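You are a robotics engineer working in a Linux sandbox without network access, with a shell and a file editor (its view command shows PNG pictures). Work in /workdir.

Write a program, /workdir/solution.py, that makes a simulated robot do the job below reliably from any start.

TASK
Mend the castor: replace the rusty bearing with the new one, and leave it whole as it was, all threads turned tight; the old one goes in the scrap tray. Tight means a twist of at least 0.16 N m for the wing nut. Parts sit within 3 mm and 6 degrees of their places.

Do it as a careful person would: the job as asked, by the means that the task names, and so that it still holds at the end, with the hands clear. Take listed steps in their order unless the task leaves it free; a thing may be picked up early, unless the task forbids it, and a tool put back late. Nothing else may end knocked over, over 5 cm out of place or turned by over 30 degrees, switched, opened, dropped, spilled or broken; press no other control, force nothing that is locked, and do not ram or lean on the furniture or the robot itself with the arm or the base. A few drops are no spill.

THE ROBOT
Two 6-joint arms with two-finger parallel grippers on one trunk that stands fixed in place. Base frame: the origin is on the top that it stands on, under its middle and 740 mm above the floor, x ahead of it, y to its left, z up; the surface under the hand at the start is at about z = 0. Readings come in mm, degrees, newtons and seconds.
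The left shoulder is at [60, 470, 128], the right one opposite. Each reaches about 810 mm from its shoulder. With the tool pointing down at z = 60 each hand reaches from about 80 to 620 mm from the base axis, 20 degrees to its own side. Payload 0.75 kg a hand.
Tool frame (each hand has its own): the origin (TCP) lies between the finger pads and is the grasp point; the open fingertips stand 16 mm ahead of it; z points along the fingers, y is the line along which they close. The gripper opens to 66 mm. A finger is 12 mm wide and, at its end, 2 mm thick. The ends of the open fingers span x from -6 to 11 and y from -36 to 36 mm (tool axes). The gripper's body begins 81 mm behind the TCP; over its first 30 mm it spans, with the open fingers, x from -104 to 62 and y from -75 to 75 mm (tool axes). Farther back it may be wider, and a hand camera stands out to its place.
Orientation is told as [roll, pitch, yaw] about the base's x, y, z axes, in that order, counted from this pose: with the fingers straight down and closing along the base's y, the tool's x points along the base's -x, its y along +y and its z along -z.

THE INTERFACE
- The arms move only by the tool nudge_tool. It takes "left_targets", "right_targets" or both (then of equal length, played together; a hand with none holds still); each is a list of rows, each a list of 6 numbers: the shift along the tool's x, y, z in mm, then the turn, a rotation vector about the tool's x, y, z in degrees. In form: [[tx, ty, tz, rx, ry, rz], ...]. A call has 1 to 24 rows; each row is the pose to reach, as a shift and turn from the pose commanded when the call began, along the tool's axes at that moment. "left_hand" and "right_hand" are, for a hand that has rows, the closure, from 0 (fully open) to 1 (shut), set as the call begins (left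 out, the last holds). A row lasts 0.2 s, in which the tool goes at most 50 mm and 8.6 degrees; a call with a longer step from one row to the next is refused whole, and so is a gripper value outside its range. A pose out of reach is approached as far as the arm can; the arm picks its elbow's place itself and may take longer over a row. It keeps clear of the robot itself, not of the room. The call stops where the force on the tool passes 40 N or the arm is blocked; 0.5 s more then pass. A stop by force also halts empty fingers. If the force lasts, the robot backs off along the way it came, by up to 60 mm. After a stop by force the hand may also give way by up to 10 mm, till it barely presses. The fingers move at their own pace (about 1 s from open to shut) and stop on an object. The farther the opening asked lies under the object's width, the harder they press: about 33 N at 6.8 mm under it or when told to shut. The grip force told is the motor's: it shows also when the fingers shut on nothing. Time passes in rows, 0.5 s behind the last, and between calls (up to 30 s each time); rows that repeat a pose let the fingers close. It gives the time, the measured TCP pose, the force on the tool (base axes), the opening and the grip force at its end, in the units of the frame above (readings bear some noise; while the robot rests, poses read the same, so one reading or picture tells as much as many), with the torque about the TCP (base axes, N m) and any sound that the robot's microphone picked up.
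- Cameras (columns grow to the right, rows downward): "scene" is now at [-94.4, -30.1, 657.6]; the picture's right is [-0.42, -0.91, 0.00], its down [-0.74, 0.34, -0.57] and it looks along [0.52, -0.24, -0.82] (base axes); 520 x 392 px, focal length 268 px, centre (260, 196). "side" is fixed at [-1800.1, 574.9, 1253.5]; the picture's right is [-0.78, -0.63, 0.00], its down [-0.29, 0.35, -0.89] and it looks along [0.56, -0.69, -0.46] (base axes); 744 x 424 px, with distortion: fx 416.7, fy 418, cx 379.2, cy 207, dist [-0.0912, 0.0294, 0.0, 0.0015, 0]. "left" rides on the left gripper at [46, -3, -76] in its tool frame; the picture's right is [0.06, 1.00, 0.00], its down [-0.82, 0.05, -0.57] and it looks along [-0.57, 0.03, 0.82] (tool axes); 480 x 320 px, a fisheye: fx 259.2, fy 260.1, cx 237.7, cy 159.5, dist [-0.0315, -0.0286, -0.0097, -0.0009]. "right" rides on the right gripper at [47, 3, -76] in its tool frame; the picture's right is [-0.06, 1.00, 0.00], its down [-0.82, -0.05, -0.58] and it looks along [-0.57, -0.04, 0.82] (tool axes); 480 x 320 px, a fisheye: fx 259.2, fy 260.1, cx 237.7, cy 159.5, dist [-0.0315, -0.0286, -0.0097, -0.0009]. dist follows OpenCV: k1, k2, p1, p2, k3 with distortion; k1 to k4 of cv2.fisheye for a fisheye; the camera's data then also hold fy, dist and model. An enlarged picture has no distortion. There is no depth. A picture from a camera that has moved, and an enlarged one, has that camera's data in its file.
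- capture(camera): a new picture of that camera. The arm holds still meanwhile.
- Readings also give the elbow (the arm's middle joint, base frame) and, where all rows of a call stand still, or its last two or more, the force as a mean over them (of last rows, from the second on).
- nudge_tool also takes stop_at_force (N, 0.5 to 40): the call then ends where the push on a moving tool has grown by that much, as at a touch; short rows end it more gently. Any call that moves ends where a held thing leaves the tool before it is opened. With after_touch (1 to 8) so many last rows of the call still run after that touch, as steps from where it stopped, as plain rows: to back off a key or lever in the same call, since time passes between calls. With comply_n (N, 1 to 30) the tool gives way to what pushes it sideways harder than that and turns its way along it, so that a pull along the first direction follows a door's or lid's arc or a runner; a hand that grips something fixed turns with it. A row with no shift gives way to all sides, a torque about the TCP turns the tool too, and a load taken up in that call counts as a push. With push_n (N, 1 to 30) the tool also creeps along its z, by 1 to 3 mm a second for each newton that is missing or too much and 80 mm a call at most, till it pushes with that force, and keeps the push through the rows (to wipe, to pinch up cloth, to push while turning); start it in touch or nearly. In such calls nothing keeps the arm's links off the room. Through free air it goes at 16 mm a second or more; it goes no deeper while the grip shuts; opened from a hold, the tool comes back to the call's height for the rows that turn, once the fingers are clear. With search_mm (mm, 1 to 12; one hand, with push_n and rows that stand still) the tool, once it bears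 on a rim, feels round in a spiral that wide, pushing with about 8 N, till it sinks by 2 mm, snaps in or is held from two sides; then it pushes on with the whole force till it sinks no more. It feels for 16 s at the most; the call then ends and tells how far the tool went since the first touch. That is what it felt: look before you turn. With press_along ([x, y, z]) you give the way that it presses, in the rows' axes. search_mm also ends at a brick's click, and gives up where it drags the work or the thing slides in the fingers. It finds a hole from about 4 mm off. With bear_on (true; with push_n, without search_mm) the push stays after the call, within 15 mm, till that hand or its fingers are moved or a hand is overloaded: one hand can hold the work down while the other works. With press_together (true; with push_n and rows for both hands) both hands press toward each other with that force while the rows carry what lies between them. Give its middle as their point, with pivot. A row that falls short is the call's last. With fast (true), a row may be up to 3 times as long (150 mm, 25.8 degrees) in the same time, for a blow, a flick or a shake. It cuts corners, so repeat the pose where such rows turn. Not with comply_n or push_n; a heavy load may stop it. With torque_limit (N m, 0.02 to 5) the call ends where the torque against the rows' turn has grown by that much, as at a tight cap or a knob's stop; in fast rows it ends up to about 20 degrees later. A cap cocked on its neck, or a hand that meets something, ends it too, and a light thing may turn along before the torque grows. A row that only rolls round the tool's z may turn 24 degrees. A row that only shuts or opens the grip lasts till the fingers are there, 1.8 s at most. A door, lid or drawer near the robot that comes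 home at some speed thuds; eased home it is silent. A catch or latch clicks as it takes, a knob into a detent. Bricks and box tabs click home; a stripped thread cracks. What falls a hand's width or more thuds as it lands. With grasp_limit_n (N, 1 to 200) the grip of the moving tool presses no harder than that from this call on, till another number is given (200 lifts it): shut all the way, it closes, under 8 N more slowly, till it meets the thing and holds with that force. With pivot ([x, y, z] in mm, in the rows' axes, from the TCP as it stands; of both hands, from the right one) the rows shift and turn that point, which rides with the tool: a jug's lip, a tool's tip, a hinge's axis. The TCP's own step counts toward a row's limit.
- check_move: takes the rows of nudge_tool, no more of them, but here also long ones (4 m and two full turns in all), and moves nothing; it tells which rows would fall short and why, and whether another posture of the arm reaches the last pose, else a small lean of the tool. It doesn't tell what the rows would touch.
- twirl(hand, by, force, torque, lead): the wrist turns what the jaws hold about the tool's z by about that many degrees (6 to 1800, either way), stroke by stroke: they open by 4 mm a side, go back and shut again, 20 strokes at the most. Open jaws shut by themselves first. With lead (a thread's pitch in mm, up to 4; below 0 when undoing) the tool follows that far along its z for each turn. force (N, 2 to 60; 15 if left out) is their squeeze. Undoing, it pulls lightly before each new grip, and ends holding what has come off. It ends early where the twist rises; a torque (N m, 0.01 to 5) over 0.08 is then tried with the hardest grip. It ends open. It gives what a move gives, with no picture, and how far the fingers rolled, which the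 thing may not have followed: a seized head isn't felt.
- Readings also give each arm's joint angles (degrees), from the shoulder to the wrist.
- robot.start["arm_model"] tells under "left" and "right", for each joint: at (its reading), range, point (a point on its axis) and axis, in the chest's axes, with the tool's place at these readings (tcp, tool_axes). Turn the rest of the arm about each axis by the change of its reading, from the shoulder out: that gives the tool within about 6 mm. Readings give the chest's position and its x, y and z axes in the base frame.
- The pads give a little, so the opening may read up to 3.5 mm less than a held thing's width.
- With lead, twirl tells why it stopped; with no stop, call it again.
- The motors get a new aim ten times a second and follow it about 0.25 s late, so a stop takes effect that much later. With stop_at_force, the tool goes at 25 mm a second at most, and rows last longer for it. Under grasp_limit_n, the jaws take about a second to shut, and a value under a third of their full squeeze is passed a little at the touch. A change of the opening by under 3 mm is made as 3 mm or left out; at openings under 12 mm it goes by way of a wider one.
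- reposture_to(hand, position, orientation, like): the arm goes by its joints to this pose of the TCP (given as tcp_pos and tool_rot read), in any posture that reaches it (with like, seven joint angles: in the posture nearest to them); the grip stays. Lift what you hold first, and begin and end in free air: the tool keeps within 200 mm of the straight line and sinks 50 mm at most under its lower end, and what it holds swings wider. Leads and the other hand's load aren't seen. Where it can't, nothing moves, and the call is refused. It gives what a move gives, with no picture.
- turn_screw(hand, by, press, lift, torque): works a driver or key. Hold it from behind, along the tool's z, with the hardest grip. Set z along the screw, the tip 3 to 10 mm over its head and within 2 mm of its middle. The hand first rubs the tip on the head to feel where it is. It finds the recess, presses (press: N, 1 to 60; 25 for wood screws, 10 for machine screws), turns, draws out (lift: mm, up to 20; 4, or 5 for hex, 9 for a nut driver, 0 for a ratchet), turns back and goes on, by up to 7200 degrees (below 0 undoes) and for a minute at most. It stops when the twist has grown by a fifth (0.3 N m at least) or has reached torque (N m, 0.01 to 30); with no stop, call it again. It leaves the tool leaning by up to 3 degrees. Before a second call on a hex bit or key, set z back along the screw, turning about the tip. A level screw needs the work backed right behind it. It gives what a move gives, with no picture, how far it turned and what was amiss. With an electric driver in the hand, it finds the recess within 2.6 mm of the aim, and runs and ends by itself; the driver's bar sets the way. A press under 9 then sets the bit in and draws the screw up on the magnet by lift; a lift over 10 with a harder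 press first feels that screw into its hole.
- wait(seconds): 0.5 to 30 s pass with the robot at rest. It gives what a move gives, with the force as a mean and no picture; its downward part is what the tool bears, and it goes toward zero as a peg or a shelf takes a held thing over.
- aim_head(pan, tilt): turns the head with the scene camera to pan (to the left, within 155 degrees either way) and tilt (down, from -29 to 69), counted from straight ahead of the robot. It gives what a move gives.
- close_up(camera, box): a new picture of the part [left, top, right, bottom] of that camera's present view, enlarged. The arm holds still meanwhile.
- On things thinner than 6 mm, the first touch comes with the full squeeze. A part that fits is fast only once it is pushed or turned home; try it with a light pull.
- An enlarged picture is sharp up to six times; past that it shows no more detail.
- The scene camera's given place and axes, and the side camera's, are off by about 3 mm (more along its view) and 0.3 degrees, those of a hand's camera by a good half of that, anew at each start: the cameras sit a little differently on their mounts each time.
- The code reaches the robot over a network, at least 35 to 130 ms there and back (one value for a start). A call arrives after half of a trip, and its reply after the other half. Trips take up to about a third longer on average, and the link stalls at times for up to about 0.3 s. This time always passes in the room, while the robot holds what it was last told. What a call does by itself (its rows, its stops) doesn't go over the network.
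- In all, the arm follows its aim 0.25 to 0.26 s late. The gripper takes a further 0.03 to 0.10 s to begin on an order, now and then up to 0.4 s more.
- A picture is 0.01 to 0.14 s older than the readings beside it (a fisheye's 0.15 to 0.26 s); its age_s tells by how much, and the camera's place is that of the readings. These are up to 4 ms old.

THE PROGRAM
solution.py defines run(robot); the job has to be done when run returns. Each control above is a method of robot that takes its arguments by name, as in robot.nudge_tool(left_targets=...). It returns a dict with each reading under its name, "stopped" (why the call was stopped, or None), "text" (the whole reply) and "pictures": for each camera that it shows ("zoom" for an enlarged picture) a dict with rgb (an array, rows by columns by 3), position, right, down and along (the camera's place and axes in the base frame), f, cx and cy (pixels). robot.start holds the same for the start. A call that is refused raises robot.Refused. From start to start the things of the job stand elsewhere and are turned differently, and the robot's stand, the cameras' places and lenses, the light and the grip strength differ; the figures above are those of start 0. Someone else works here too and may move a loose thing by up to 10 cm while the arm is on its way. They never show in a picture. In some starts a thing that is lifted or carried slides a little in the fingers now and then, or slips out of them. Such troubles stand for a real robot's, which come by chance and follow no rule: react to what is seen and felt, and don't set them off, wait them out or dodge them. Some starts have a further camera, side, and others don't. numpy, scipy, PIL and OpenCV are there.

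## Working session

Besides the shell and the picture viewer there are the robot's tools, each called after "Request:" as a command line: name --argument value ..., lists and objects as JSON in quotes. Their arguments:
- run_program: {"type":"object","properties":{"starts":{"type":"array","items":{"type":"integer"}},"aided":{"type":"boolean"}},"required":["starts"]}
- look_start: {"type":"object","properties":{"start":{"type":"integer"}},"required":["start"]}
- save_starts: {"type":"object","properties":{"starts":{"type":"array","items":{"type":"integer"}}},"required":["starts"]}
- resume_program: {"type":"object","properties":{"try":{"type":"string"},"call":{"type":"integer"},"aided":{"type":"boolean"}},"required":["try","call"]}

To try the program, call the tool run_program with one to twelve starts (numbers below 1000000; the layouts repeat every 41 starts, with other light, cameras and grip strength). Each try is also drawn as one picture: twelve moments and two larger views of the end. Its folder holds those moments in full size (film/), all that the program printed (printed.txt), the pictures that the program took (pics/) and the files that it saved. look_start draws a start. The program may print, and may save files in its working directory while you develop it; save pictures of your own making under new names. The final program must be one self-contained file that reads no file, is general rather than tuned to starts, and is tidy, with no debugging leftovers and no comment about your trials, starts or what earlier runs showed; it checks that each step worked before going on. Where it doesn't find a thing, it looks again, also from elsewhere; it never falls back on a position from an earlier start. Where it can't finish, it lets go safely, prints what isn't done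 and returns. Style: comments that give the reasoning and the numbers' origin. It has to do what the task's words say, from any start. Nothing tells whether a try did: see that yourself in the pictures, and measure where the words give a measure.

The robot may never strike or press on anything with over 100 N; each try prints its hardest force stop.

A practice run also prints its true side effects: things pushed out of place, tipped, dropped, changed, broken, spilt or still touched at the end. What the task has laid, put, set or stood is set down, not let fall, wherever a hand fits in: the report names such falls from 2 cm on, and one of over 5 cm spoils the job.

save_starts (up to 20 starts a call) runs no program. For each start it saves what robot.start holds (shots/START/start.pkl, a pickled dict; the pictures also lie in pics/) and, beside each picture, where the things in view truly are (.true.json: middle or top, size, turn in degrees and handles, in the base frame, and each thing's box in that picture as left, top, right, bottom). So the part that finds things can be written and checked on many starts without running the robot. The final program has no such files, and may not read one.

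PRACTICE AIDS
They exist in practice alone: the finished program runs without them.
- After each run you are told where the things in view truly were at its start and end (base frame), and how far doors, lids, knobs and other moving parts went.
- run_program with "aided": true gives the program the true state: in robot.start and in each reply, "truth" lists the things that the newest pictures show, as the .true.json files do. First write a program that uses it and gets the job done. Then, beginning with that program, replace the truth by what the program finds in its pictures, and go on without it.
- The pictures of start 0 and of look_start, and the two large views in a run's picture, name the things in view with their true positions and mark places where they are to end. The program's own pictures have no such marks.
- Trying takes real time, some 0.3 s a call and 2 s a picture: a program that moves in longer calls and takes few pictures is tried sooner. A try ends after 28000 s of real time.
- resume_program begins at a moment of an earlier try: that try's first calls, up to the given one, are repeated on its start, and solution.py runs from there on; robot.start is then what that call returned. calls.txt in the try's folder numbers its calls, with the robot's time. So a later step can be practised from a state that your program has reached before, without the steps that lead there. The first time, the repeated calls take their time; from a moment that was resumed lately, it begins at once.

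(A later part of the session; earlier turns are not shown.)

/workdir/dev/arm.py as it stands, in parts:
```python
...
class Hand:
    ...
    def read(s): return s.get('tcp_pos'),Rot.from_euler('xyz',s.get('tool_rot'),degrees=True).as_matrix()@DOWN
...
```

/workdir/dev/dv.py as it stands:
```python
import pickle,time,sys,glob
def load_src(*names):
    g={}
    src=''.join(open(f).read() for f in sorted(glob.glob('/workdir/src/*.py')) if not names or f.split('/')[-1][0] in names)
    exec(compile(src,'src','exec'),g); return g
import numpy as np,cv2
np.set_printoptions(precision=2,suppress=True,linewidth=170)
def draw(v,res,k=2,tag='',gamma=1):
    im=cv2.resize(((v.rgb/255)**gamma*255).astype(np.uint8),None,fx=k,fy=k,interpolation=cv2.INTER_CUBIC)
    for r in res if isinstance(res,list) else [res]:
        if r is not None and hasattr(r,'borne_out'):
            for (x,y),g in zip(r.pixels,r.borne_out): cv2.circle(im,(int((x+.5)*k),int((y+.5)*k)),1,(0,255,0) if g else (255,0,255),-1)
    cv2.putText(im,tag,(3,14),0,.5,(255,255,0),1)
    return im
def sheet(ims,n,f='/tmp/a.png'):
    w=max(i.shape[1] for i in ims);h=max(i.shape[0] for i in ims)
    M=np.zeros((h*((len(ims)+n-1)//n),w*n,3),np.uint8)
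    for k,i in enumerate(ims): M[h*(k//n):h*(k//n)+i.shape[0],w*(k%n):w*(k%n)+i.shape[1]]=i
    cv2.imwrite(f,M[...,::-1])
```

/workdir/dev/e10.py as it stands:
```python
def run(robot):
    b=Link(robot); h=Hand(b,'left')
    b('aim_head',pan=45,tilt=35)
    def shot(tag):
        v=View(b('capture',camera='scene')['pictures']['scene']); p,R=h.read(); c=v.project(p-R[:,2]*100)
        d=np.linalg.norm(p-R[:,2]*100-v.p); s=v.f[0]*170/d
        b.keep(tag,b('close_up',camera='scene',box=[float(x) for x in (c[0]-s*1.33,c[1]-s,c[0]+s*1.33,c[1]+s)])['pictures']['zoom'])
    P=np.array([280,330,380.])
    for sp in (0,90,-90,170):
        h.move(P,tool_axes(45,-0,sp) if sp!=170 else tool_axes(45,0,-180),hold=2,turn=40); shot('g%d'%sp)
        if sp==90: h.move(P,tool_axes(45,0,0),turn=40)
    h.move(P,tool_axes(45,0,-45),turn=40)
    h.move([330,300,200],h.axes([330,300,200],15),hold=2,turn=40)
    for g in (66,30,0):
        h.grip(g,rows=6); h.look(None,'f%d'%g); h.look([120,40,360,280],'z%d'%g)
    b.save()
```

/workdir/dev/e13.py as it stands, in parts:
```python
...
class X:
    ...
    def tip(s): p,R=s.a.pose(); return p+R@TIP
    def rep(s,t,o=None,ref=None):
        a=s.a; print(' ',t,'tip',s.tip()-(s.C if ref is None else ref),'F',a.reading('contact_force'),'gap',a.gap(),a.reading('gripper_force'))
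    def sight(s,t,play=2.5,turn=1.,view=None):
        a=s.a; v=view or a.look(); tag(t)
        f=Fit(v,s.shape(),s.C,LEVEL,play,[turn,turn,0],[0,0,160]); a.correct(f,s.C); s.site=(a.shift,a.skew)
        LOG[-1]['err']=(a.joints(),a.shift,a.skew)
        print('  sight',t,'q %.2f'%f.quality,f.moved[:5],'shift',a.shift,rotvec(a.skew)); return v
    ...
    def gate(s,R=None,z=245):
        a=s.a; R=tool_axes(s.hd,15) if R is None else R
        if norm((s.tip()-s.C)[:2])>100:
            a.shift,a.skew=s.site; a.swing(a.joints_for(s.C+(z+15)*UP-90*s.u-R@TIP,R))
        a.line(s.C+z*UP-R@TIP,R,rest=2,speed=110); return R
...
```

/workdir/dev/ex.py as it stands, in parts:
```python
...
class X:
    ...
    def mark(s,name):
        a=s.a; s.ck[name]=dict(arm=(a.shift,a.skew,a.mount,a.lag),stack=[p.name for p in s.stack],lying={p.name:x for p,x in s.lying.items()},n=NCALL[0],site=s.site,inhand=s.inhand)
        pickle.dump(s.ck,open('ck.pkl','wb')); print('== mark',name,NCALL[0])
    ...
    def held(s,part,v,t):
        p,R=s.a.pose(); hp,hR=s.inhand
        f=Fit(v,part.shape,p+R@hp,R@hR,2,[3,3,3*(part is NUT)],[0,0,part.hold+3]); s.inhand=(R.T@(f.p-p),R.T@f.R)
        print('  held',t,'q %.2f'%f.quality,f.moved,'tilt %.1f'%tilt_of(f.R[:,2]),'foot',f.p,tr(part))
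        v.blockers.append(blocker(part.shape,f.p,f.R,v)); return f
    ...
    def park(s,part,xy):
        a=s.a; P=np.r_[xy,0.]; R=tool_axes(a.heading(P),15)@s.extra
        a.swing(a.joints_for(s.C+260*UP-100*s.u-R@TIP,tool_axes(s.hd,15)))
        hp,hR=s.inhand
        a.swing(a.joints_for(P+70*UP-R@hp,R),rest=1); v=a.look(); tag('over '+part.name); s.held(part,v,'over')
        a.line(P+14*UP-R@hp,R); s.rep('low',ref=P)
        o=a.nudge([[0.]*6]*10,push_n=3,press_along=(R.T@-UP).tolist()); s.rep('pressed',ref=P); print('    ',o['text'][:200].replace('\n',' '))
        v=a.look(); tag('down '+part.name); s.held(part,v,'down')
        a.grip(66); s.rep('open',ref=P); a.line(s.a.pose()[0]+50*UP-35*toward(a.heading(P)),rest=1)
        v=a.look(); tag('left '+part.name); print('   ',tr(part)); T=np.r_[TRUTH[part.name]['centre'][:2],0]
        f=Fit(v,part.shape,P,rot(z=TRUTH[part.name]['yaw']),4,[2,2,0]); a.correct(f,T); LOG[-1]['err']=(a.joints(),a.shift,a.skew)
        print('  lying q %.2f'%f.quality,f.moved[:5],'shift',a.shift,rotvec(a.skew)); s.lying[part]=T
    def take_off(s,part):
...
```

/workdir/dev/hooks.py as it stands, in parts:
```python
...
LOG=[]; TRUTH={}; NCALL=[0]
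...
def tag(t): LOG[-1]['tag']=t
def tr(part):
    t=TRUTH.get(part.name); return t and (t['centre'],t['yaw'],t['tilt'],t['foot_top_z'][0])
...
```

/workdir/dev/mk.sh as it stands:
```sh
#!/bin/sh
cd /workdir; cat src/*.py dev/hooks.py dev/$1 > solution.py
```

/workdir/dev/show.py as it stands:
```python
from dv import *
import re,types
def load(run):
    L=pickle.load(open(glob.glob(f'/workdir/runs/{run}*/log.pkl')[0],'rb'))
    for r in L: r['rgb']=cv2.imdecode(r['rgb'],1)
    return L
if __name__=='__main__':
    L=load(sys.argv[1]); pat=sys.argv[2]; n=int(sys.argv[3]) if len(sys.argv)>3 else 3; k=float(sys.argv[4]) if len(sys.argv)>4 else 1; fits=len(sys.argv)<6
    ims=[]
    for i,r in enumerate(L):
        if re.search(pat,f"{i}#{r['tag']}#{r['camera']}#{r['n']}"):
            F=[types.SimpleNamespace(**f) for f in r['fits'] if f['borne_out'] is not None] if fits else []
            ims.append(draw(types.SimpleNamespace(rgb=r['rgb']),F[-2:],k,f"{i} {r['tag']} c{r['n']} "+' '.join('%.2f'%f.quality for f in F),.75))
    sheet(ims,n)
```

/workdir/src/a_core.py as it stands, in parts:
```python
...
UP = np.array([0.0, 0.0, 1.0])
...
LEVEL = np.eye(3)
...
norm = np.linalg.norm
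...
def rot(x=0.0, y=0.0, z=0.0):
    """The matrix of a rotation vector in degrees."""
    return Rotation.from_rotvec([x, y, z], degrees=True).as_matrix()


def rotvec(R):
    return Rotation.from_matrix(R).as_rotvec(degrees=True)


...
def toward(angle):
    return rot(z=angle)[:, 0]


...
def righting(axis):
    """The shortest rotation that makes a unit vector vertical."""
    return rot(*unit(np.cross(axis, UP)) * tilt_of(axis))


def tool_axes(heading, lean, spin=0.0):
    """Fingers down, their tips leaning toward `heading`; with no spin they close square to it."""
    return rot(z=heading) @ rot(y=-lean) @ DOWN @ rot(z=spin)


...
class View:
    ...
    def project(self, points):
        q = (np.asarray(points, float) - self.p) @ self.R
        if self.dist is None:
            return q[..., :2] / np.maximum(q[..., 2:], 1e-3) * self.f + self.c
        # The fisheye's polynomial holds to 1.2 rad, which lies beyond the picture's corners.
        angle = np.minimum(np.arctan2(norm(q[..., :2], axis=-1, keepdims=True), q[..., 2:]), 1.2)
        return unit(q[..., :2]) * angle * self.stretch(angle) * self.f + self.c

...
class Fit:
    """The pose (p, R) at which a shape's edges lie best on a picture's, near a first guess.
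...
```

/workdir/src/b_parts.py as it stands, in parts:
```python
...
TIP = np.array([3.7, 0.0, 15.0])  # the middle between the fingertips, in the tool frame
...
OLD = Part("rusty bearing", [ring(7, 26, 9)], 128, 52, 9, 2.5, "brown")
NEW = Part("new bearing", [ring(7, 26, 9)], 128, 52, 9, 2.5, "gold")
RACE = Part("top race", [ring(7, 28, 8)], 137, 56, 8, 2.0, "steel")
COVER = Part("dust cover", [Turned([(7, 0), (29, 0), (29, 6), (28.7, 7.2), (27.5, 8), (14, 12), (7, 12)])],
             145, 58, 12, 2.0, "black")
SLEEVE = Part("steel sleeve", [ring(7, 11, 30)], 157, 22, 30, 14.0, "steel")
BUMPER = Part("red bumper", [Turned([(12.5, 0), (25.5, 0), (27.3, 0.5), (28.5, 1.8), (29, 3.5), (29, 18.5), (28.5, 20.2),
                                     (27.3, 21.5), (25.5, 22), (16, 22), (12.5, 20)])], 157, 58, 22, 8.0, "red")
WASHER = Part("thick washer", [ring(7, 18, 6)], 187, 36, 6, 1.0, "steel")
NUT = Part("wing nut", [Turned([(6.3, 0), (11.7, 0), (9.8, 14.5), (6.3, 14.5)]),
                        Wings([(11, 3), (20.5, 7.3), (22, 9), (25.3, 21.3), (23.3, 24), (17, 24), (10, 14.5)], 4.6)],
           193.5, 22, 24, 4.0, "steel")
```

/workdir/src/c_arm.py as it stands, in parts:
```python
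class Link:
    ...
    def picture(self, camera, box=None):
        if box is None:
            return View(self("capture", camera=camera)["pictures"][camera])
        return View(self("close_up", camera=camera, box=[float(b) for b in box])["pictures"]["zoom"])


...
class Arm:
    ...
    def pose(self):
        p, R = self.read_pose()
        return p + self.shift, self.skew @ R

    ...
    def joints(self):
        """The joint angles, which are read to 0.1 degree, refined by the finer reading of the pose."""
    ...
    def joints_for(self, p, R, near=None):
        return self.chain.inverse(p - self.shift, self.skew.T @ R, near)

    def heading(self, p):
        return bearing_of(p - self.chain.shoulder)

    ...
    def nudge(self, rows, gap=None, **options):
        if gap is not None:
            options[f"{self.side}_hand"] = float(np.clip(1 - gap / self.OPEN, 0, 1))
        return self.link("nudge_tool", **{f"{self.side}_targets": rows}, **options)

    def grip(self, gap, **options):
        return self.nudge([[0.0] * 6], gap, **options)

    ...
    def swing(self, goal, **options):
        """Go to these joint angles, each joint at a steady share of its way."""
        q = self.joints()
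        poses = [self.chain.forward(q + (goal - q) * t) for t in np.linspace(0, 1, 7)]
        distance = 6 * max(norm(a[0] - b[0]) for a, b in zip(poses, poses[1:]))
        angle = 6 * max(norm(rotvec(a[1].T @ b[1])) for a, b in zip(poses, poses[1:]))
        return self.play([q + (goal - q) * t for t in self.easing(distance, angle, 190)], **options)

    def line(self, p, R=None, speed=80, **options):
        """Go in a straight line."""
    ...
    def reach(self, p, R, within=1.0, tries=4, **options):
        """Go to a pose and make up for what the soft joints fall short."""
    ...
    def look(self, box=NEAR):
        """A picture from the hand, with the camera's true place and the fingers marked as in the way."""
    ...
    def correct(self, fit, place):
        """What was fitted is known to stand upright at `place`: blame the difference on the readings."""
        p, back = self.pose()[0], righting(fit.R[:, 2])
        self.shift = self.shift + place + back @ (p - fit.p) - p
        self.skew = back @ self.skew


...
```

View /tmp/a.png

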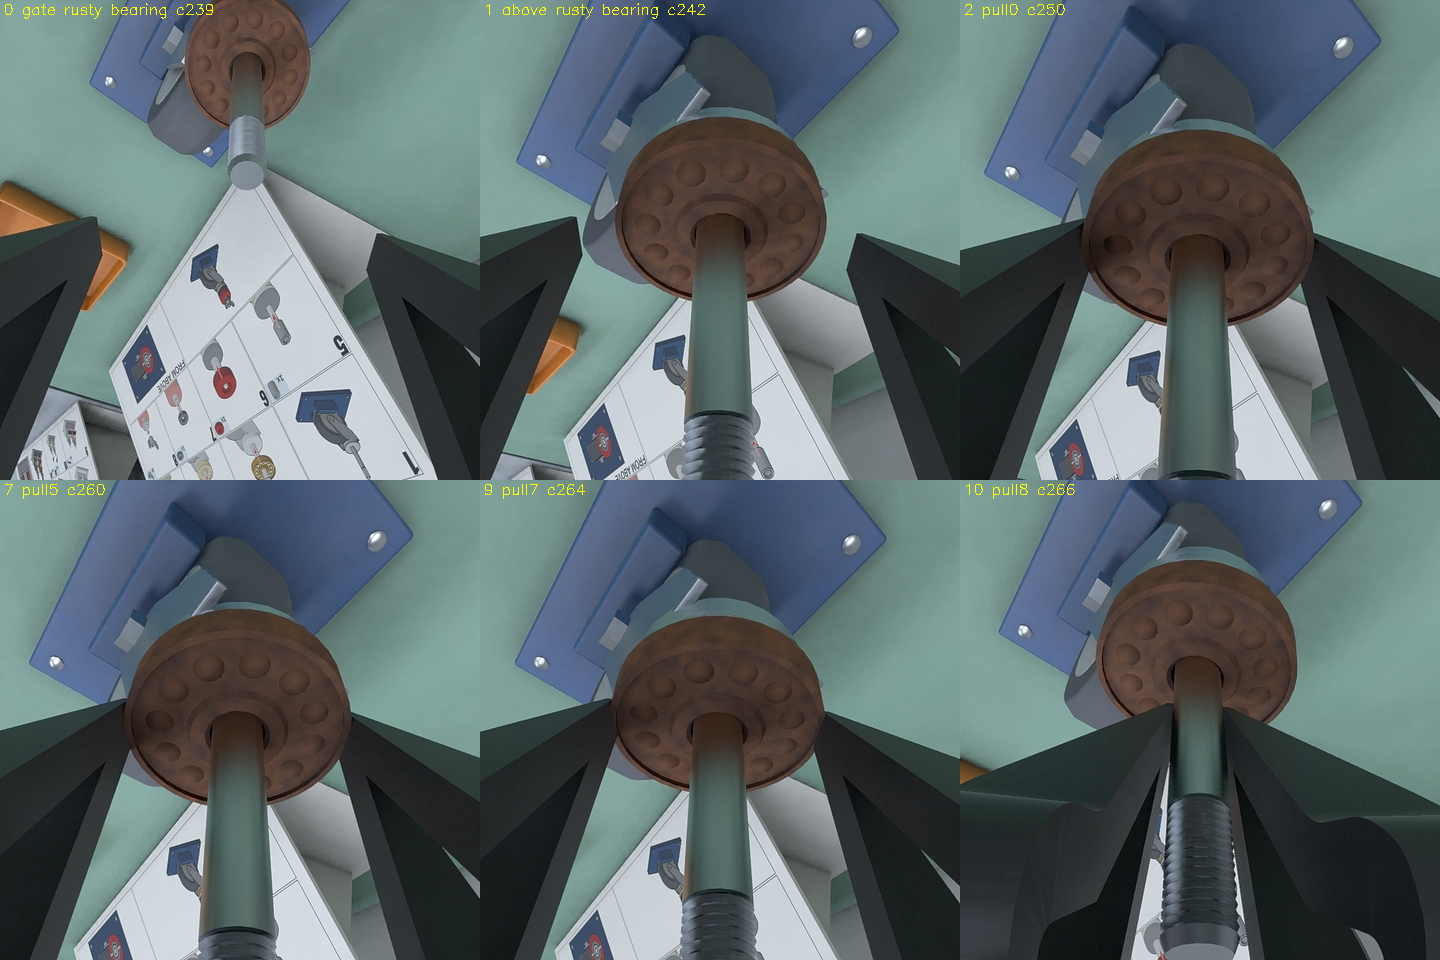

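```bash
cd /workdir/dev; cat >> hooks.py <<'E'
def variant():
    k=int(open('/workdir/dev/variant.txt').read()); open('/workdir/dev/variant.txt','w').write(str(k+1)); return k
E
echo 0 > variant.txt; cat ex.py > e13.py; cat >> e13.py <<'E'
def go(robot):
    s=X(robot,('017','top race')); a=s.a; C=s.C; NCALL[0]+=1; part=OLD
    hd,z,tw=[(s.hd,130,0),(s.hd,130,12),(s.hd,124,0),(0,122,0)][variant()]; print(hd,z,tw)
    s.gate(); R=tool_axes(hd,15)
    G=s.C+z*UP-R@TIP
    a.reach(G+20*UP,R,1.5,2,rest=1); s.sight('above '+part.name,4,1.5); a.reach(G+20*UP,R,1.2,3)
    a.reach(G,R,1.,3); s.rep('at'); a.grip(0,grasp_limit_n=200); a.nudge([[0.]*6]*3); s.rep('grip'); a.look(); tag('grip')
    for k in range(5):
        Rn=a.pose()[1]; up=Rn.T@UP
        o=a.nudge([np.r_[up*8*(i+1)/4,up*tw*np.sin(np.pi*(i+1)/2)*.7].tolist() for i in range(4)],pivot=TIP.tolist()); s.rep('pull%d'%k); a.look(); tag('pull%d'%k); print('    ',tr(OLD))
        if o['stopped'] or s.tip()[2]>z+22: break
E
sh mk.sh e13.py
```

```text
(no output)
```

Request:
resume_program --try "017_start1" --call 236 --aided true

```text
start 1: the program ran to its end; ended at 400 s after 24 calls; force stops 0; side effects: none; picture: runs/019_start1/film.png
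truly, at the start (base frame, mm): new bearing middle [126.0, -77.0, 5.0], turned 18.0 degrees; top race middle [350.0, 70.0, 141.0], turned -90.0 degrees; dust cover middle [350.0, 70.0, 151.0], turned -90.0 degrees; steel sleeve middle [350.0, 70.0, 172.0], turned -90.0 degrees; red bumper middle [350.0, 70.0, 168.0], turned -90.0 degrees; thick washer middle [350.0, 70.0, 190.0], turned -90.0 degrees; wing nut middle [350.0, 70.0, 206.0], turned -90.0 degrees; rusty bearing middle [350.0, 70.0, 133.0], turned -90.0 degrees; castor scrap top [330.0, -230.0, 4.0], turned -90.0 degrees; letter o tile middle [320.0, 515.0, 29.0], turned -90.0 degrees; rupee tile middle [235.0, 515.0, 29.0], turned -90.0 degrees; figure nine tile middle [320.0, 585.0, 29.0], turned -90.0 degrees; letter y tile middle [235.0, 585.0, 29.0], turned -90.0 degrees; figure one tile middle [405.0, 585.0, 29.0], turned -90.0 degrees; tile stand middle [320.0, 585.0, 8.0], turned -90.0 degrees; letter i tile middle [320.0, 655.0, 29.0], turned -90.0 degrees
truly, at the end (base frame, mm): new bearing middle [126.0, -77.0, 5.0], turned 18.0 degrees; top race middle [475.0, 222.0, 4.0], turned -68.0 degrees; dust cover middle [170.0, 222.0, 6.0], turned -101.0 degrees; steel sleeve middle [460.0, 316.0, 15.0], turned -53.0 degrees; red bumper middle [376.0, 306.0, 11.0], turned -63.0 degrees; thick washer middle [288.0, 295.0, 3.0], turned -73.0 degrees; wing nut middle [197.0, 328.0, 12.0], turned -42.0 degrees; rusty bearing middle [350.0, 70.0, 136.0], turned -98.0 degrees; castor scrap top [330.0, -230.0, 4.0], turned -90.0 degrees; scrap tray middle [330.0, -230.0, 14.0], turned -90.0 degrees; leaflet middle [551.0, -216.0, 133.0], turned -82.0 degrees; green pump head middle [277.0, -660.0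, 14.0], turned -90.0 degrees; pump spring middle [410.0, -705.0, 34.0], turned -90.0 degrees; screw collar middle [290.0, -745.0, 14.0], turned -90.0 degrees; draining block middle [410.0, -735.0, 20.0], turned -90.0 degrees; pump plunger middle [410.0, -760.0, 41.0], turned -90.0 degrees
-54.04169154179442 130 0
  sight above rusty bearing q 0.74 [-0.1 -3.2  0.   1.4  0. ] shift [-5.8 -4.3  0.9] [-3.   0.3  0. ]
  at tip [ -0.7   0.3 128.6] F [-5.3  7.2 -2.3] gap 66.0 0.1
  grip tip [ -0.3   1.1 128.8] F [-3.1  6.2  0.9] gap 50.8 33.2
  pull0 tip [ -0.2   1.1 128.9] F [ -4.9   8.4 -11.6] gap 50.8 33.1
     ([350.0, 70.0, 133.0], -90.0, 0, 128.0)
  pull1 tip [ -0.7   1.7 129.8] F [ -4.3   8.8 -18.5] gap 50.8 32.6
     ([349.0, 71.0, 133.0], -90.0, 1, 129.0)
  pull2 tip [ -0.9   2.5 132.1] F [ -4.2   9.4 -22. ] gap 50.8 32.7
     ([349.0, 71.0, 134.0], -91.0, 0, 129.0)
  pull3 tip [ -2.4   4.5 137.3] F [ -5.4   8.2 -20.6] gap 49.6 29.1
     ([350.0, 70.0, 135.0], -98.0, 3, 129.0)
   [259] stopped: stopped in row 4 (left hand): the held thing left the tool; the commanded pose is now the measured one
  pull4 tip [  0.9   0.4 158.6] F [-0.2 -0.2  0.2] gap 11.5 32.4
     ([350.0, 70.0, 136.0], -98.0, 8, 127.0)
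```

Request:
resume_program --try "017_start1" --call 236 --aided true

```text
start 1: the program ran to its end; ended at 400 s after 24 calls; force stops 0; side effects: castor ring old is still touched; picture: runs/020_start1/film.png
truly, at the start (base frame, mm): new bearing middle [126.0, -77.0, 5.0], turned 18.0 degrees; top race middle [350.0, 70.0, 141.0], turned -90.0 degrees; dust cover middle [350.0, 70.0, 151.0], turned -90.0 degrees; steel sleeve middle [350.0, 70.0, 172.0], turned -90.0 degrees; red bumper middle [350.0, 70.0, 168.0], turned -90.0 degrees; thick washer middle [350.0, 70.0, 190.0], turned -90.0 degrees; wing nut middle [350.0, 70.0, 206.0], turned -90.0 degrees; rusty bearing middle [350.0, 70.0, 133.0], turned -90.0 degrees; castor scrap top [330.0, -230.0, 4.0], turned -90.0 degrees; letter o tile middle [320.0, 515.0, 29.0], turned -90.0 degrees; rupee tile middle [235.0, 515.0, 29.0], turned -90.0 degrees; figure nine tile middle [320.0, 585.0, 29.0], turned -90.0 degrees; letter y tile middle [235.0, 585.0, 29.0], turned -90.0 degrees; figure one tile middle [405.0, 585.0, 29.0], turned -90.0 degrees; tile stand middle [320.0, 585.0, 8.0], turned -90.0 degrees; letter i tile middle [320.0, 655.0, 29.0], turned -90.0 degrees
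truly, at the end (base frame, mm): new bearing middle [126.0, -77.0, 5.0], turned 18.0 degrees; top race middle [475.0, 222.0, 4.0], turned -68.0 degrees; dust cover middle [170.0, 222.0, 6.0], turned -101.0 degrees; steel sleeve middle [460.0, 316.0, 15.0], turned -53.0 degrees; red bumper middle [376.0, 306.0, 11.0], turned -63.0 degrees; thick washer middle [288.0, 295.0, 3.0], turned -73.0 degrees; wing nut middle [197.0, 328.0, 12.0], turned -42.0 degrees; rusty bearing middle [350.0, 70.0, 142.0], turned -99.0 degrees; castor scrap top [330.0, -230.0, 4.0], turned -90.0 degrees; scrap tray middle [330.0, -230.0, 14.0], turned -90.0 degrees; leaflet middle [551.0, -216.0, 133.0], turned -82.0 degrees; green pump head middle [277.0, -660.0, 14.0], turned -90.0 degrees; pump spring middle [410.0, -705.0, 34.0], turned -90.0 degrees; screw collar middle [290.0, -745.0, 14.0], turned -90.0 degrees; draining block middle [410.0, -735.0, 20.0], turned -90.0 degrees; pump plunger middle [410.0, -760.0, 41.0], turned -90.0 degrees
-54.04169154179442 130 12
  sight above rusty bearing q 0.73 [-0.  -3.3  0.2  1.5  0. ] shift [-5.8 -4.2  0.7] [-3.1  0.3  0. ]
  at tip [ -1.1   0.6 128.3] F [-6.6  9.6 -2.6] gap 66.0 0.1
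  grip tip [ -0.5   1.3 128.3] F [-1.   3.4  1.9] gap 50.8 33.0
  pull0 tip [ -1.    1.8 128.8] F [-5.3  8.1 -9.4] gap 50.8 33.3
     ([349.0, 70.0, 133.0], -90.0, 1, 128.0)
  pull1 tip [ -1.    2.  130.2] F [ -3.    8.7 -16.2] gap 50.8 32.8
     ([349.0, 71.0, 134.0], -90.0, 1, 129.0)
  pull2 tip [ -1.6   3.5 133.5] F [ -4.8   8.4 -18. ] gap 50.5 31.7
     ([350.0, 71.0, 136.0], -94.0, 2, 130.0)
  pull3 tip [ -2.2   3.9 137.8] F [ -6.   10.2 -23.4] gap 49.6 29.1
     ([350.0, 70.0, 139.0], -98.0, 4, 131.0)
  pull4 tip [ -2.    4.2 143.2] F [ -4.1   7.4 -21.9] gap 49.6 28.9
     ([350.0, 70.0, 142.0], -99.0, 8, 132.0)
```

Request:
resume_program --try "017_start1" --call 236 --aided true

```text
start 1: the program ran to its end; ended at 404 s after 24 calls; force stops 0; side effects: castor ring old is still touched; picture: runs/021_start1/film.png
truly, at the start (base frame, mm): new bearing middle [126.0, -77.0, 5.0], turned 18.0 degrees; top race middle [350.0, 70.0, 141.0], turned -90.0 degrees; dust cover middle [350.0, 70.0, 151.0], turned -90.0 degrees; steel sleeve middle [350.0, 70.0, 172.0], turned -90.0 degrees; red bumper middle [350.0, 70.0, 168.0], turned -90.0 degrees; thick washer middle [350.0, 70.0, 190.0], turned -90.0 degrees; wing nut middle [350.0, 70.0, 206.0], turned -90.0 degrees; rusty bearing middle [350.0, 70.0, 133.0], turned -90.0 degrees; castor scrap top [330.0, -230.0, 4.0], turned -90.0 degrees; letter o tile middle [320.0, 515.0, 29.0], turned -90.0 degrees; rupee tile middle [235.0, 515.0, 29.0], turned -90.0 degrees; figure nine tile middle [320.0, 585.0, 29.0], turned -90.0 degrees; letter y tile middle [235.0, 585.0, 29.0], turned -90.0 degrees; figure one tile middle [405.0, 585.0, 29.0], turned -90.0 degrees; tile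 stand middle [320.0, 585.0, 8.0], turned -90.0 degrees; letter i tile middle [320.0, 655.0, 29.0], turned -90.0 degrees
truly, at the end (base frame, mm): new bearing middle [126.0, -77.0, 5.0], turned 18.0 degrees; top race middle [475.0, 222.0, 4.0], turned -68.0 degrees; dust cover middle [170.0, 222.0, 6.0], turned -101.0 degrees; steel sleeve middle [460.0, 316.0, 15.0], turned -53.0 degrees; red bumper middle [376.0, 306.0, 11.0], turned -63.0 degrees; thick washer middle [288.0, 295.0, 3.0], turned -73.0 degrees; wing nut middle [197.0, 328.0, 12.0], turned -42.0 degrees; rusty bearing middle [350.0, 70.0, 141.0], turned -97.0 degrees; castor scrap top [330.0, -230.0, 4.0], turned -90.0 degrees; scrap tray middle [330.0, -230.0, 14.0], turned -90.0 degrees; leaflet middle [551.0, -216.0, 133.0], turned -82.0 degrees; green pump head middle [277.0, -660.0, 14.0], turned -90.0 degrees; pump spring middle [410.0, -705.0, 34.0], turned -90.0 degrees; screw collar middle [290.0, -745.0, 14.0], turned -90.0 degrees; draining block middle [410.0, -735.0, 20.0], turned -90.0 degrees; pump plunger middle [410.0, -760.0, 41.0], turned -90.0 degrees
-54.04169154179442 124 0
  sight above rusty bearing q 0.74 [-0.1 -3.6 -0.4  1.5  0.1] shift [-5.7 -4.   1.3] [-3.1  0.2  0. ]
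  at tip [ -0.8   1.1 122.4] F [-5.9  9.6 -2. ] gap 66.0 0.2
  grip tip [  1.1   2.5 122.4] F [-0.7  4.7  0.4] gap 54.2 33.1
  pull0 tip [  1.2   2.6 122.4] F [ -3.4   8.6 -12.1] gap 54.2 32.7
     ([351.0, 70.0, 133.0], -91.0, 0, 128.0)
  pull1 tip [ -0.4   2.8 123.9] F [ -5.4   8.9 -10.9] gap 50.5 33.8
     ([350.0, 71.0, 133.0], -91.0, 1, 128.0)
  pull2 tip [ -1.5   3.9 126. ] F [ -3.5   7.  -19.3] gap 50.2 31.3
     ([350.0, 71.0, 134.0], -94.0, 3, 128.0)
  pull3 tip [ -2.2   4.4 129.5] F [ -3.6   7.4 -23.6] gap 49.6 29.6
     ([350.0, 70.0, 135.0], -97.0, 5, 127.0)
  pull4 tip [ -2.1   4.7 135.2] F [ -4.1   8.4 -24.7] gap 49.6 29.2
     ([350.0, 70.0, 141.0], -97.0, 6, 132.0)
```

Request:
resume_program --try "017_start1" --call 236 --aided true

```text
start 1: the program ran to its end; ended at 398 s after 22 calls; force stops 0; side effects: castor ring old is still touched; picture: runs/022_start1/film.png
truly, at the start (base frame, mm): new bearing middle [126.0, -77.0, 5.0], turned 18.0 degrees; top race middle [350.0, 70.0, 141.0], turned -90.0 degrees; dust cover middle [350.0, 70.0, 151.0], turned -90.0 degrees; steel sleeve middle [350.0, 70.0, 172.0], turned -90.0 degrees; red bumper middle [350.0, 70.0, 168.0], turned -90.0 degrees; thick washer middle [350.0, 70.0, 190.0], turned -90.0 degrees; wing nut middle [350.0, 70.0, 206.0], turned -90.0 degrees; rusty bearing middle [350.0, 70.0, 133.0], turned -90.0 degrees; castor scrap top [330.0, -230.0, 4.0], turned -90.0 degrees; letter o tile middle [320.0, 515.0, 29.0], turned -90.0 degrees; rupee tile middle [235.0, 515.0, 29.0], turned -90.0 degrees; figure nine tile middle [320.0, 585.0, 29.0], turned -90.0 degrees; letter y tile middle [235.0, 585.0, 29.0], turned -90.0 degrees; figure one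 tile middle [405.0, 585.0, 29.0], turned -90.0 degrees; tile stand middle [320.0, 585.0, 8.0], turned -90.0 degrees; letter i tile middle [320.0, 655.0, 29.0], turned -90.0 degrees
truly, at the end (base frame, mm): new bearing middle [126.0, -77.0, 5.0], turned 18.0 degrees; top race middle [475.0, 222.0, 4.0], turned -68.0 degrees; dust cover middle [170.0, 222.0, 6.0], turned -101.0 degrees; steel sleeve middle [460.0, 316.0, 15.0], turned -53.0 degrees; red bumper middle [376.0, 306.0, 11.0], turned -63.0 degrees; thick washer middle [288.0, 295.0, 3.0], turned -73.0 degrees; wing nut middle [197.0, 328.0, 12.0], turned -42.0 degrees; rusty bearing middle [350.0, 71.0, 140.0], turned -91.0 degrees; castor scrap top [330.0, -230.0, 4.0], turned -90.0 degrees; scrap tray middle [330.0, -230.0, 14.0], turned -90.0 degrees; leaflet middle [551.0, -216.0, 133.0], turned -82.0 degrees; green pump head middle [277.0, -660.0, 14.0], turned -90.0 degrees; pump spring middle [410.0, -705.0, 34.0], turned -90.0 degrees; screw collar middle [290.0, -745.0, 14.0], turned -90.0 degrees; draining block middle [410.0, -735.0, 20.0], turned -90.0 degrees; pump plunger middle [410.0, -760.0, 41.0], turned -90.0 degrees
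0 122 0
  sight above rusty bearing q 0.76 [ 1.7 -2.2  2.9  0.6 -0.1] shift [-7.6 -5.5 -1.9] [-2.3  0.5  0. ]
  at tip [ -0.3  -0.6 121.3] F [ 0.3 -1.1  4.1] gap 66.0 0.0
  grip tip [ -0.3  -0.2 121.3] F [-0.9  1.1  2.8] gap 50.8 33.0
  pull0 tip [ -0.4  -0.1 121.4] F [-2.2  7.9 -7.9] gap 50.8 33.0
     ([350.0, 70.0, 133.0], -90.0, 0, 128.0)
  pull1 tip [ -0.5   0.5 121.9] F [ -2.7   7.7 -15.1] gap 50.8 32.9
     ([350.0, 70.0, 133.0], -90.0, 1, 128.0)
  pull2 tip [ -0.7   0.8 122.4] F [ -2.8   9.1 -21.2] gap 50.8 33.1
     ([349.0, 71.0, 133.0], -90.0, 1, 128.0)
  pull3 tip [ -1.5   0.9 125. ] F [ -2.    8.3 -25.4] gap 51.1 33.1
     ([349.0, 71.0, 135.0], -91.0, 1, 130.0)
  pull4 tip [ -1.4   1.  130.9] F [ -3.    8.1 -26. ] gap 51.1 33.1
     ([350.0, 71.0, 140.0], -91.0, 1, 135.0)
```

```bash
cd /workdir/dev; tail -1 ../runs/022_start1/calls.txt; cat ex.py > e14.py; cat >> e14.py <<'E'
def go(robot):
    s=X(robot,('017','top race')); a=s.a; C=s.C; a.shift=np.array([-7.6,-5.5,-1.9]); a.skew=rot(-2.3,.5,0)
    for k in range(7):
        Rn=a.pose()[1]; up=Rn.T@UP
        o=a.nudge([np.r_[up*5*(i+1)/3,0,0,0].tolist() for i in range(3)]); s.rep('pull%d'%k); a.look(); tag('pull%d'%k); print('    ',tr(OLD))
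        if o['stopped']: break
    s.link('aim_head',pan=10,tilt=50); v=s.link.picture('scene'); c=v.project(C+[0,-15,70]); s.link.picture('scene',[c[0]-48,c[1]-36,c[0]+48,c[1]+36]); tag('castor')
E
sh mk.sh e14.py
```

```text
258 397.8 s close_up
```

Request:
resume_program --try "022_start1" --call 258 --aided true

```text
start 1: the program ran to its end; ended at 409 s after 17 calls; force stops 0; side effects: castor ring old is still touched; picture: runs/023_start1/film.png
truly, at the start (base frame, mm): new bearing middle [126.0, -77.0, 5.0], turned 18.0 degrees; top race middle [350.0, 70.0, 141.0], turned -90.0 degrees; dust cover middle [350.0, 70.0, 151.0], turned -90.0 degrees; steel sleeve middle [350.0, 70.0, 172.0], turned -90.0 degrees; red bumper middle [350.0, 70.0, 168.0], turned -90.0 degrees; thick washer middle [350.0, 70.0, 190.0], turned -90.0 degrees; wing nut middle [350.0, 70.0, 206.0], turned -90.0 degrees; rusty bearing middle [350.0, 70.0, 133.0], turned -90.0 degrees; castor scrap top [330.0, -230.0, 4.0], turned -90.0 degrees; letter o tile middle [320.0, 515.0, 29.0], turned -90.0 degrees; rupee tile middle [235.0, 515.0, 29.0], turned -90.0 degrees; figure nine tile middle [320.0, 585.0, 29.0], turned -90.0 degrees; letter y tile middle [235.0, 585.0, 29.0], turned -90.0 degrees; figure one tile middle [405.0, 585.0, 29.0], turned -90.0 degrees; tile stand middle [320.0, 585.0, 8.0], turned -90.0 degrees; letter i tile middle [320.0, 655.0, 29.0], turned -90.0 degrees
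truly, at the end (base frame, mm): new bearing middle [126.0, -77.0, 5.0], turned 18.0 degrees; top race middle [475.0, 222.0, 4.0], turned -68.0 degrees; dust cover middle [170.0, 222.0, 6.0], turned -101.0 degrees; steel sleeve middle [460.0, 316.0, 15.0], turned -53.0 degrees; red bumper middle [376.0, 306.0, 11.0], turned -63.0 degrees; thick washer middle [288.0, 295.0, 3.0], turned -73.0 degrees; wing nut middle [197.0, 328.0, 12.0], turned -42.0 degrees; rusty bearing middle [350.0, 71.0, 171.0], turned -91.0 degrees; castor scrap top [330.0, -230.0, 4.0], turned -90.0 degrees; scrap tray middle [330.0, -230.0, 14.0], turned -90.0 degrees; leaflet middle [551.0, -216.0, 133.0], turned -82.0 degrees; green pump head middle [277.0, -660.0, 14.0], turned -90.0 degrees; pump spring middle [410.0, -705.0, 34.0], turned -90.0 degrees; screw collar middle [290.0, -745.0, 14.0], turned -90.0 degrees; draining block middle [410.0, -735.0, 20.0], turned -90.0 degrees; pump plunger middle [410.0, -760.0, 41.0], turned -90.0 degrees
  pull0 tip [ -1.4   1.  134.6] F [ -2.2   7.6 -26.1] gap 51.1 33.2
     ([350.0, 71.0, 144.0], -91.0, 1, 139.0)
  pull1 tip [ -1.4   1.1 138.4] F [ -0.6   6.3 -27.3] gap 51.1 33.0
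     ([350.0, 71.0, 147.0], -91.0, 1, 142.0)
  pull2 tip [ -1.5   1.2 142.6] F [ -1.3   6.4 -26.6] gap 51.1 33.3
     ([350.0, 71.0, 152.0], -91.0, 1, 147.0)
  pull3 tip [ -1.3   1.3 148.1] F [ -1.3   8.  -26.7] gap 51.1 33.3
     ([350.0, 71.0, 157.0], -91.0, 1, 152.0)
  pull4 tip [ -1.4   1.3 151.3] F [ -1.1   6.1 -28.2] gap 51.1 32.7
     ([350.0, 71.0, 160.0], -91.0, 1, 155.0)
  pull5 tip [ -1.4   1.5 157. ] F [ -1.1   6.2 -27.9] gap 51.1 32.9
     ([350.0, 71.0, 166.0], -91.0, 1, 161.0)
  pull6 tip [ -1.4   1.2 162.4] F [ -1.6   7.5 -27.3] gap 51.1 33.3
     ([350.0, 71.0, 171.0], -91.0, 1, 166.0)
```

```bash
cd /workdir/dev; python show.py 023 '#(pull[16]|castor)' 3 1 nofit; tail -1 ../runs/023_start1/calls.txt
```

```text
275 408.6 s close_up
```

View /tmp/a.png

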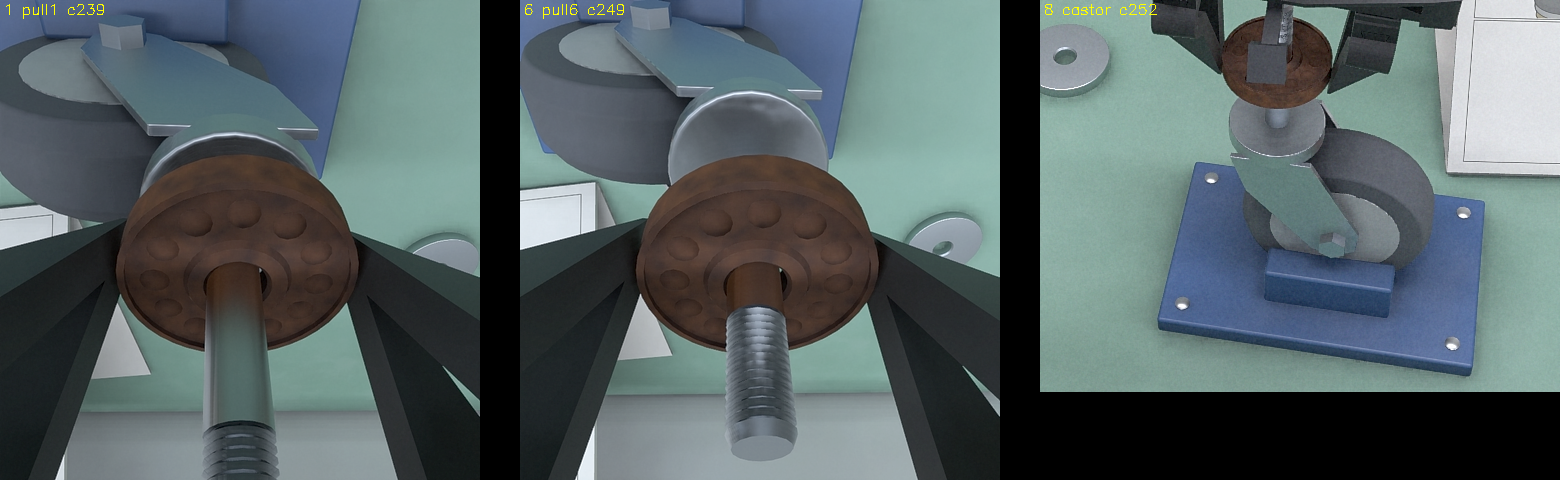

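```bash
cd /workdir/dev; cat >> ex.py <<'E'
def pick(s,part,hd=None):
    a=s.a; P=s.lying[part]; hd=a.heading(P) if hd is None else hd; R=tool_axes(hd,15 if part is not NUT else 0); u=toward(hd); tip=TIP*([1,1,1] if part is not NUT else [0,1,1])
    if norm((s.tip()-s.C)[:2])<60: a.swing(a.joints_for(s.C+260*UP-100*s.u-tool_axes(s.hd,15)@TIP,tool_axes(s.hd,15)))
    a.swing(a.joints_for(P+60*UP-35*u-R@tip,R),rest=2); v=a.look(); tag('find '+part.name)
    f=Fit(v,part.shape,P,rot(z=hd),5,[2,2,5*(part is NUT)]); a.correct(f,P); print('  lying q %.2f'%f.quality,f.moved[:5],'shift',a.shift,rotvec(a.skew))
    G=P+max(part.hold,2.)*UP-R@tip; up=part.height-part.hold+8
    a.reach(G+up*UP,R,1.5,2,rest=1); v=a.look(); tag('near '+part.name)
    f=Fit(v,part.shape,P,rot(z=hd),2,[1,1,5*(part is NUT)]); a.correct(f,P); print('  lying q %.2f'%f.quality,f.moved[:5],'shift',a.shift,rotvec(a.skew)); LOG[-1]['err']=(a.joints(),a.shift,a.skew)
    a.reach(G+up*UP,R,1.5,2); a.reach(G,R,1.,3); s.rep('at',ref=P); a.grip(0,grasp_limit_n=25); s.rep('grip',ref=P)
    p,Rn=a.pose(); s.inhand=(Rn.T@(P-p),Rn.T@rot(z=hd)); a.line(p+60*UP); del s.lying[part]
def put_on(s,part):
    a=s.a; R=tool_axes(s.hd,15) if part is not NUT else tool_axes(s.hd,0); s.gate(R,245+part.hold-(10 if part is NUT else 0)); C=s.C
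    v=a.look(); tag('gate on '+part.name); s.held(part,v,'gate'); s.sight('gate on '+part.name,3,1.,view=v)
    hp,hR=s.inhand; R=righting(R@hR[:,2])@R
    for k in range(2):
        a.reach(C+218*UP-R@hp,R,.6,4,rest=1)
        v=a.look(); tag('poised '+part.name); f=s.held(part,v,'poised'); s.sight('poised '+part.name,1.5,.5,view=v); hp,hR=s.inhand
        p,Rn=a.pose(); off=p+Rn@hp-C; print('  off',off)
        if norm(off[:2])<.7: break
    else: a.reach(C+218*UP-R@hp,R,.6,4)
    p,Rn=a.pose(); a.line(C+max(part.seat+2,198)*UP-R@hp,R,speed=20); s.rep('entered'); v=a.look(); tag('entered '+part.name); s.held(part,v,'entered')
    if part is NUT: return
    a.line(C+(part.seat+2)*UP-R@hp,R,speed=40); s.rep('down')
    a.nudge([[0.]*6]*8,push_n=3,press_along=(R.T@-UP).tolist()); s.rep('pressed'); v=a.look(); tag('seated '+part.name); s.held(part,v,'seated')
    a.grip(66); s.stack.append(part); a.line(C+245*UP-R@TIP,R,speed=100,rest=1); s.sight('done '+part.name); print('   ',tr(part))
E
cat ex.py > e14.py; cat >> e14.py <<'E'
def go(robot):
    s=X(robot,('017','top race')); a=s.a; C=s.C; a.shift=np.array([-7.6,-5.5,-1.9]); a.skew=rot(-2.3,.5,0); NCALL[0]=275; s.stack=[]
    for k in range(8):
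        Rn=a.pose()[1]; up=Rn.T@UP
        o=a.nudge([np.r_[up*8*(i+1)/3,up*7*(i+1)/3].tolist() for i in range(3)],pivot=TIP.tolist()); s.rep('pull%d'%k)
        if o['stopped'] or s.tip()[2]>222: break
    p,Rn=a.pose(); s.inhand=(TIP+Rn.T@UP*4,Rn.T); v=a.look(); tag('out'); s.held(OLD,v,'out'); s.extra=LEVEL
    s.park(OLD,(150,100)); s.mark('old')
    s.lying[NEW]=np.array([126,-77,0.]); pick(s,NEW); s.mark('new'); put_on(s,NEW); s.mark('newon')
    for part in (RACE,COVER,SLEEVE,BUMPER,WASHER,NUT):
        print(part.name); pick(s,part); s.mark('got '+part.name); put_on(s,part); s.mark(part.name)
E
sed -i "s/; print('    ',o\['text'\]\[:200\].replace('\\\\n',' '))//" ex.py e14.py; grep -c "o\['text'\]" e14.py; sh mk.sh e14.py
```

```text
0
```

Request:
resume_program --try "023_start1" --call 275 --aided true

```text
start 1: the program ran to its end; ended at 772 s after 253 calls; force stops 0; side effects: castor nut is still touched; picture: runs/024_start1/film.png
truly, at the start (base frame, mm): new bearing middle [126.0, -77.0, 5.0], turned 18.0 degrees; top race middle [350.0, 70.0, 141.0], turned -90.0 degrees; dust cover middle [350.0, 70.0, 151.0], turned -90.0 degrees; steel sleeve middle [350.0, 70.0, 172.0], turned -90.0 degrees; red bumper middle [350.0, 70.0, 168.0], turned -90.0 degrees; thick washer middle [350.0, 70.0, 190.0], turned -90.0 degrees; wing nut middle [350.0, 70.0, 206.0], turned -90.0 degrees; rusty bearing middle [350.0, 70.0, 133.0], turned -90.0 degrees; castor scrap top [330.0, -230.0, 4.0], turned -90.0 degrees; letter o tile middle [320.0, 515.0, 29.0], turned -90.0 degrees; rupee tile middle [235.0, 515.0, 29.0], turned -90.0 degrees; figure nine tile middle [320.0, 585.0, 29.0], turned -90.0 degrees; letter y tile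 middle [235.0, 585.0, 29.0], turned -90.0 degrees; figure one tile middle [405.0, 585.0, 29.0], turned -90.0 degrees; tile stand middle [320.0, 585.0, 8.0], turned -90.0 degrees; letter i tile middle [320.0, 655.0, 29.0], turned -90.0 degrees
truly, at the end (base frame, mm): new bearing middle [350.0, 70.0, 154.0], turned 49.0 degrees; top race middle [349.0, 70.0, 163.0], turned -91.0 degrees; dust cover middle [468.0, 24.0, 6.0], turned 162.0 degrees; steel sleeve middle [349.0, 70.0, 182.0], turned -73.0 degrees; red bumper middle [349.0, 71.0, 178.0], turned -91.0 degrees; thick washer middle [203.0, 254.0, 3.0], turned -47.0 degrees; wing nut middle [350.0, 70.0, 217.0], turned -38.0 degrees; rusty bearing middle [151.0, 101.0, 5.0], turned -166.0 degrees; castor scrap top [330.0, -230.0, 4.0], turned -90.0 degrees; green pump head middle [277.0, -660.0, 14.0], turned -90.0 degrees; scrap tray middle [330.0, -230.0, 14.0], turned -90.0 degrees; leaflet middle [552.0, -217.0, 133.0], turned -82.0 degrees; pump spring middle [410.0, -705.0, 34.0], turned -90.0 degrees; screw collar middle [290.0, -745.0, 14.0], turned -90.0 degrees; draining block middle [410.0, -735.0, 20.0], turned -90.0 degrees; pump plunger middle [410.0, -760.0, 41.0], turned -90.0 degrees
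ate on thick washer q 0.70 [-0.6  0.6  0.4  0.6  0.6] shift [-3.7 -8.2 -7.9] [-1.2  1.5  0.1]
  held poised q 0.60 [ 2.1 -3.2 -1.9  5.   2.3 -0. ] tilt 6.0 foot [351.7  67.1 217.1] ([350.0, 69.0, 229.0], -91.0, 2, 225.0)
  sight poised thick washer q 0.70 [ 0.6 -0.6 -0.2 -0.2 -0.1] shift [-4.2 -7.8 -7.7] [-1.   1.6  0.1]
  off [  1.2  -2.5 217.3]
  held poised q 0.75 [ 1.2 -1.2 -1.5 -1.6  0.7  0. ] tilt 6.0 foot [351.   69.2 216.3] ([348.0, 72.0, 229.0], -91.0, 3, 225.0)
  sight poised thick washer q 0.66 [ 0.  -0.2 -0.1 -0.1 -0. ] shift [-4.2 -7.8 -7.6] [-0.9  1.6  0.1]
  off [  1.   -0.6 216.5]
  entered tip [ -4.7   7.1 207. ] F [  7.1 -10.2   5.1] gap 33.5 22.3
  held entered q 0.74 [ 0.2  0.4 -0.1  0.2 -0.8 -0. ] tilt 3.8 foot [350.   70.6 202.1] ([348.0, 74.0, 215.0], -91.0, 1, 212.0)
  down tip [ -3.9   5.9 198. ] F [ 3.  -3.9  8.9] gap 33.5 22.7
  pressed tip [ -3.8   5.8 197.7] F [ 2.4 -4.3  7.7] gap 33.5 23.0
  held seated q 0.36 [ 0.4 -1.3 -0.1 -1.2  0.7  0. ] tilt 2.9 foot [351.3  67.8 192.8] ([349.0, 72.0, 210.0], -98.0, 40, 192.0)
  sight done thick washer q 0.46 [-0.7  0.6  0.4  0.3  0.3] shift [-4.  -7.9 -8. ] [-1.1  1.3  0.1]
    ([349.0, 72.0, 209.0], -103.0, 44, 190.0)
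== mark thick washer 496
wing nut
  lying q 0.83 [ 0.2  1.7 -7.2 -0.1 -0.2] shift [ -3.9 -10.   -0.7] [-0.9  1.5  0.1]
  lying q 0.71 [ 0.2 -2.9  1.   0.3  0. ] shift [-4.2 -6.9 -1.6] [-1.2  1.5  0.1]
  at tip [-3.5  3.7  3.7] F [-3.7  6.4 -1.3] gap 66.0 0.1
  grip tip [-4.   2.   4.1] F [-2.2  0.   0.2] gap 21.7 22.1
== mark got wing nut 509
  held gate q 0.81 [-0.2 -2.7 -0.4  1.5  0.3  3.8] tilt 1.2 foot [355.1  59.7 232.2] ([353.0, 63.0, 251.0], -51.0, 0, 238.0)
  sight gate on wing nut q 0.60 [ 0.  -0.6  3.   0.5 -0.3] shift [ -3.5  -6.6 -11. ] [-1.6  1.6  0.1]
  held poised q 0.78 [ 0.1 -0.3 -0.4  0.6  0.9  0.4] tilt 1.7 foot [349.3  69.5 221.6] ([347.0, 71.0, 244.0], -51.0, 1, 231.0)
  sight poised wing nut q 0.60 [ 0.3  0.5 -1.  -0.   0. ] shift [-3.9 -7.2 -9.9] [-1.6  1.6  0.1]
  off [ -1.1  -1.1 222.6]
  held poised q 0.77 [-0.  -0.2  0.  -0.4  0.1  0.1] tilt 2.1 foot [349.   71.2 218.2] ([347.0, 73.0, 239.0], -51.0, 1, 227.0)
  sight poised wing nut q 0.56 [ 0.4  0.1 -0.3  0.   0.1] shift [-4.4 -7.2 -9.7] [-1.6  1.6  0. ]
  off [ -1.4   1.1 218.5]
  entered tip [ -3.    5.6 200.7] F [ 10.8 -16.    5.9] gap 20.5 26.0
  held entered q 0.41 [ 0.5 -1.2  1.4 -0.7 -0.4  1.5] tilt 1.0 foot [350.9  68.7 197.3] ([350.0, 70.0, 217.0], -38.0, 2, 204.0)
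== mark wing nut 528
```

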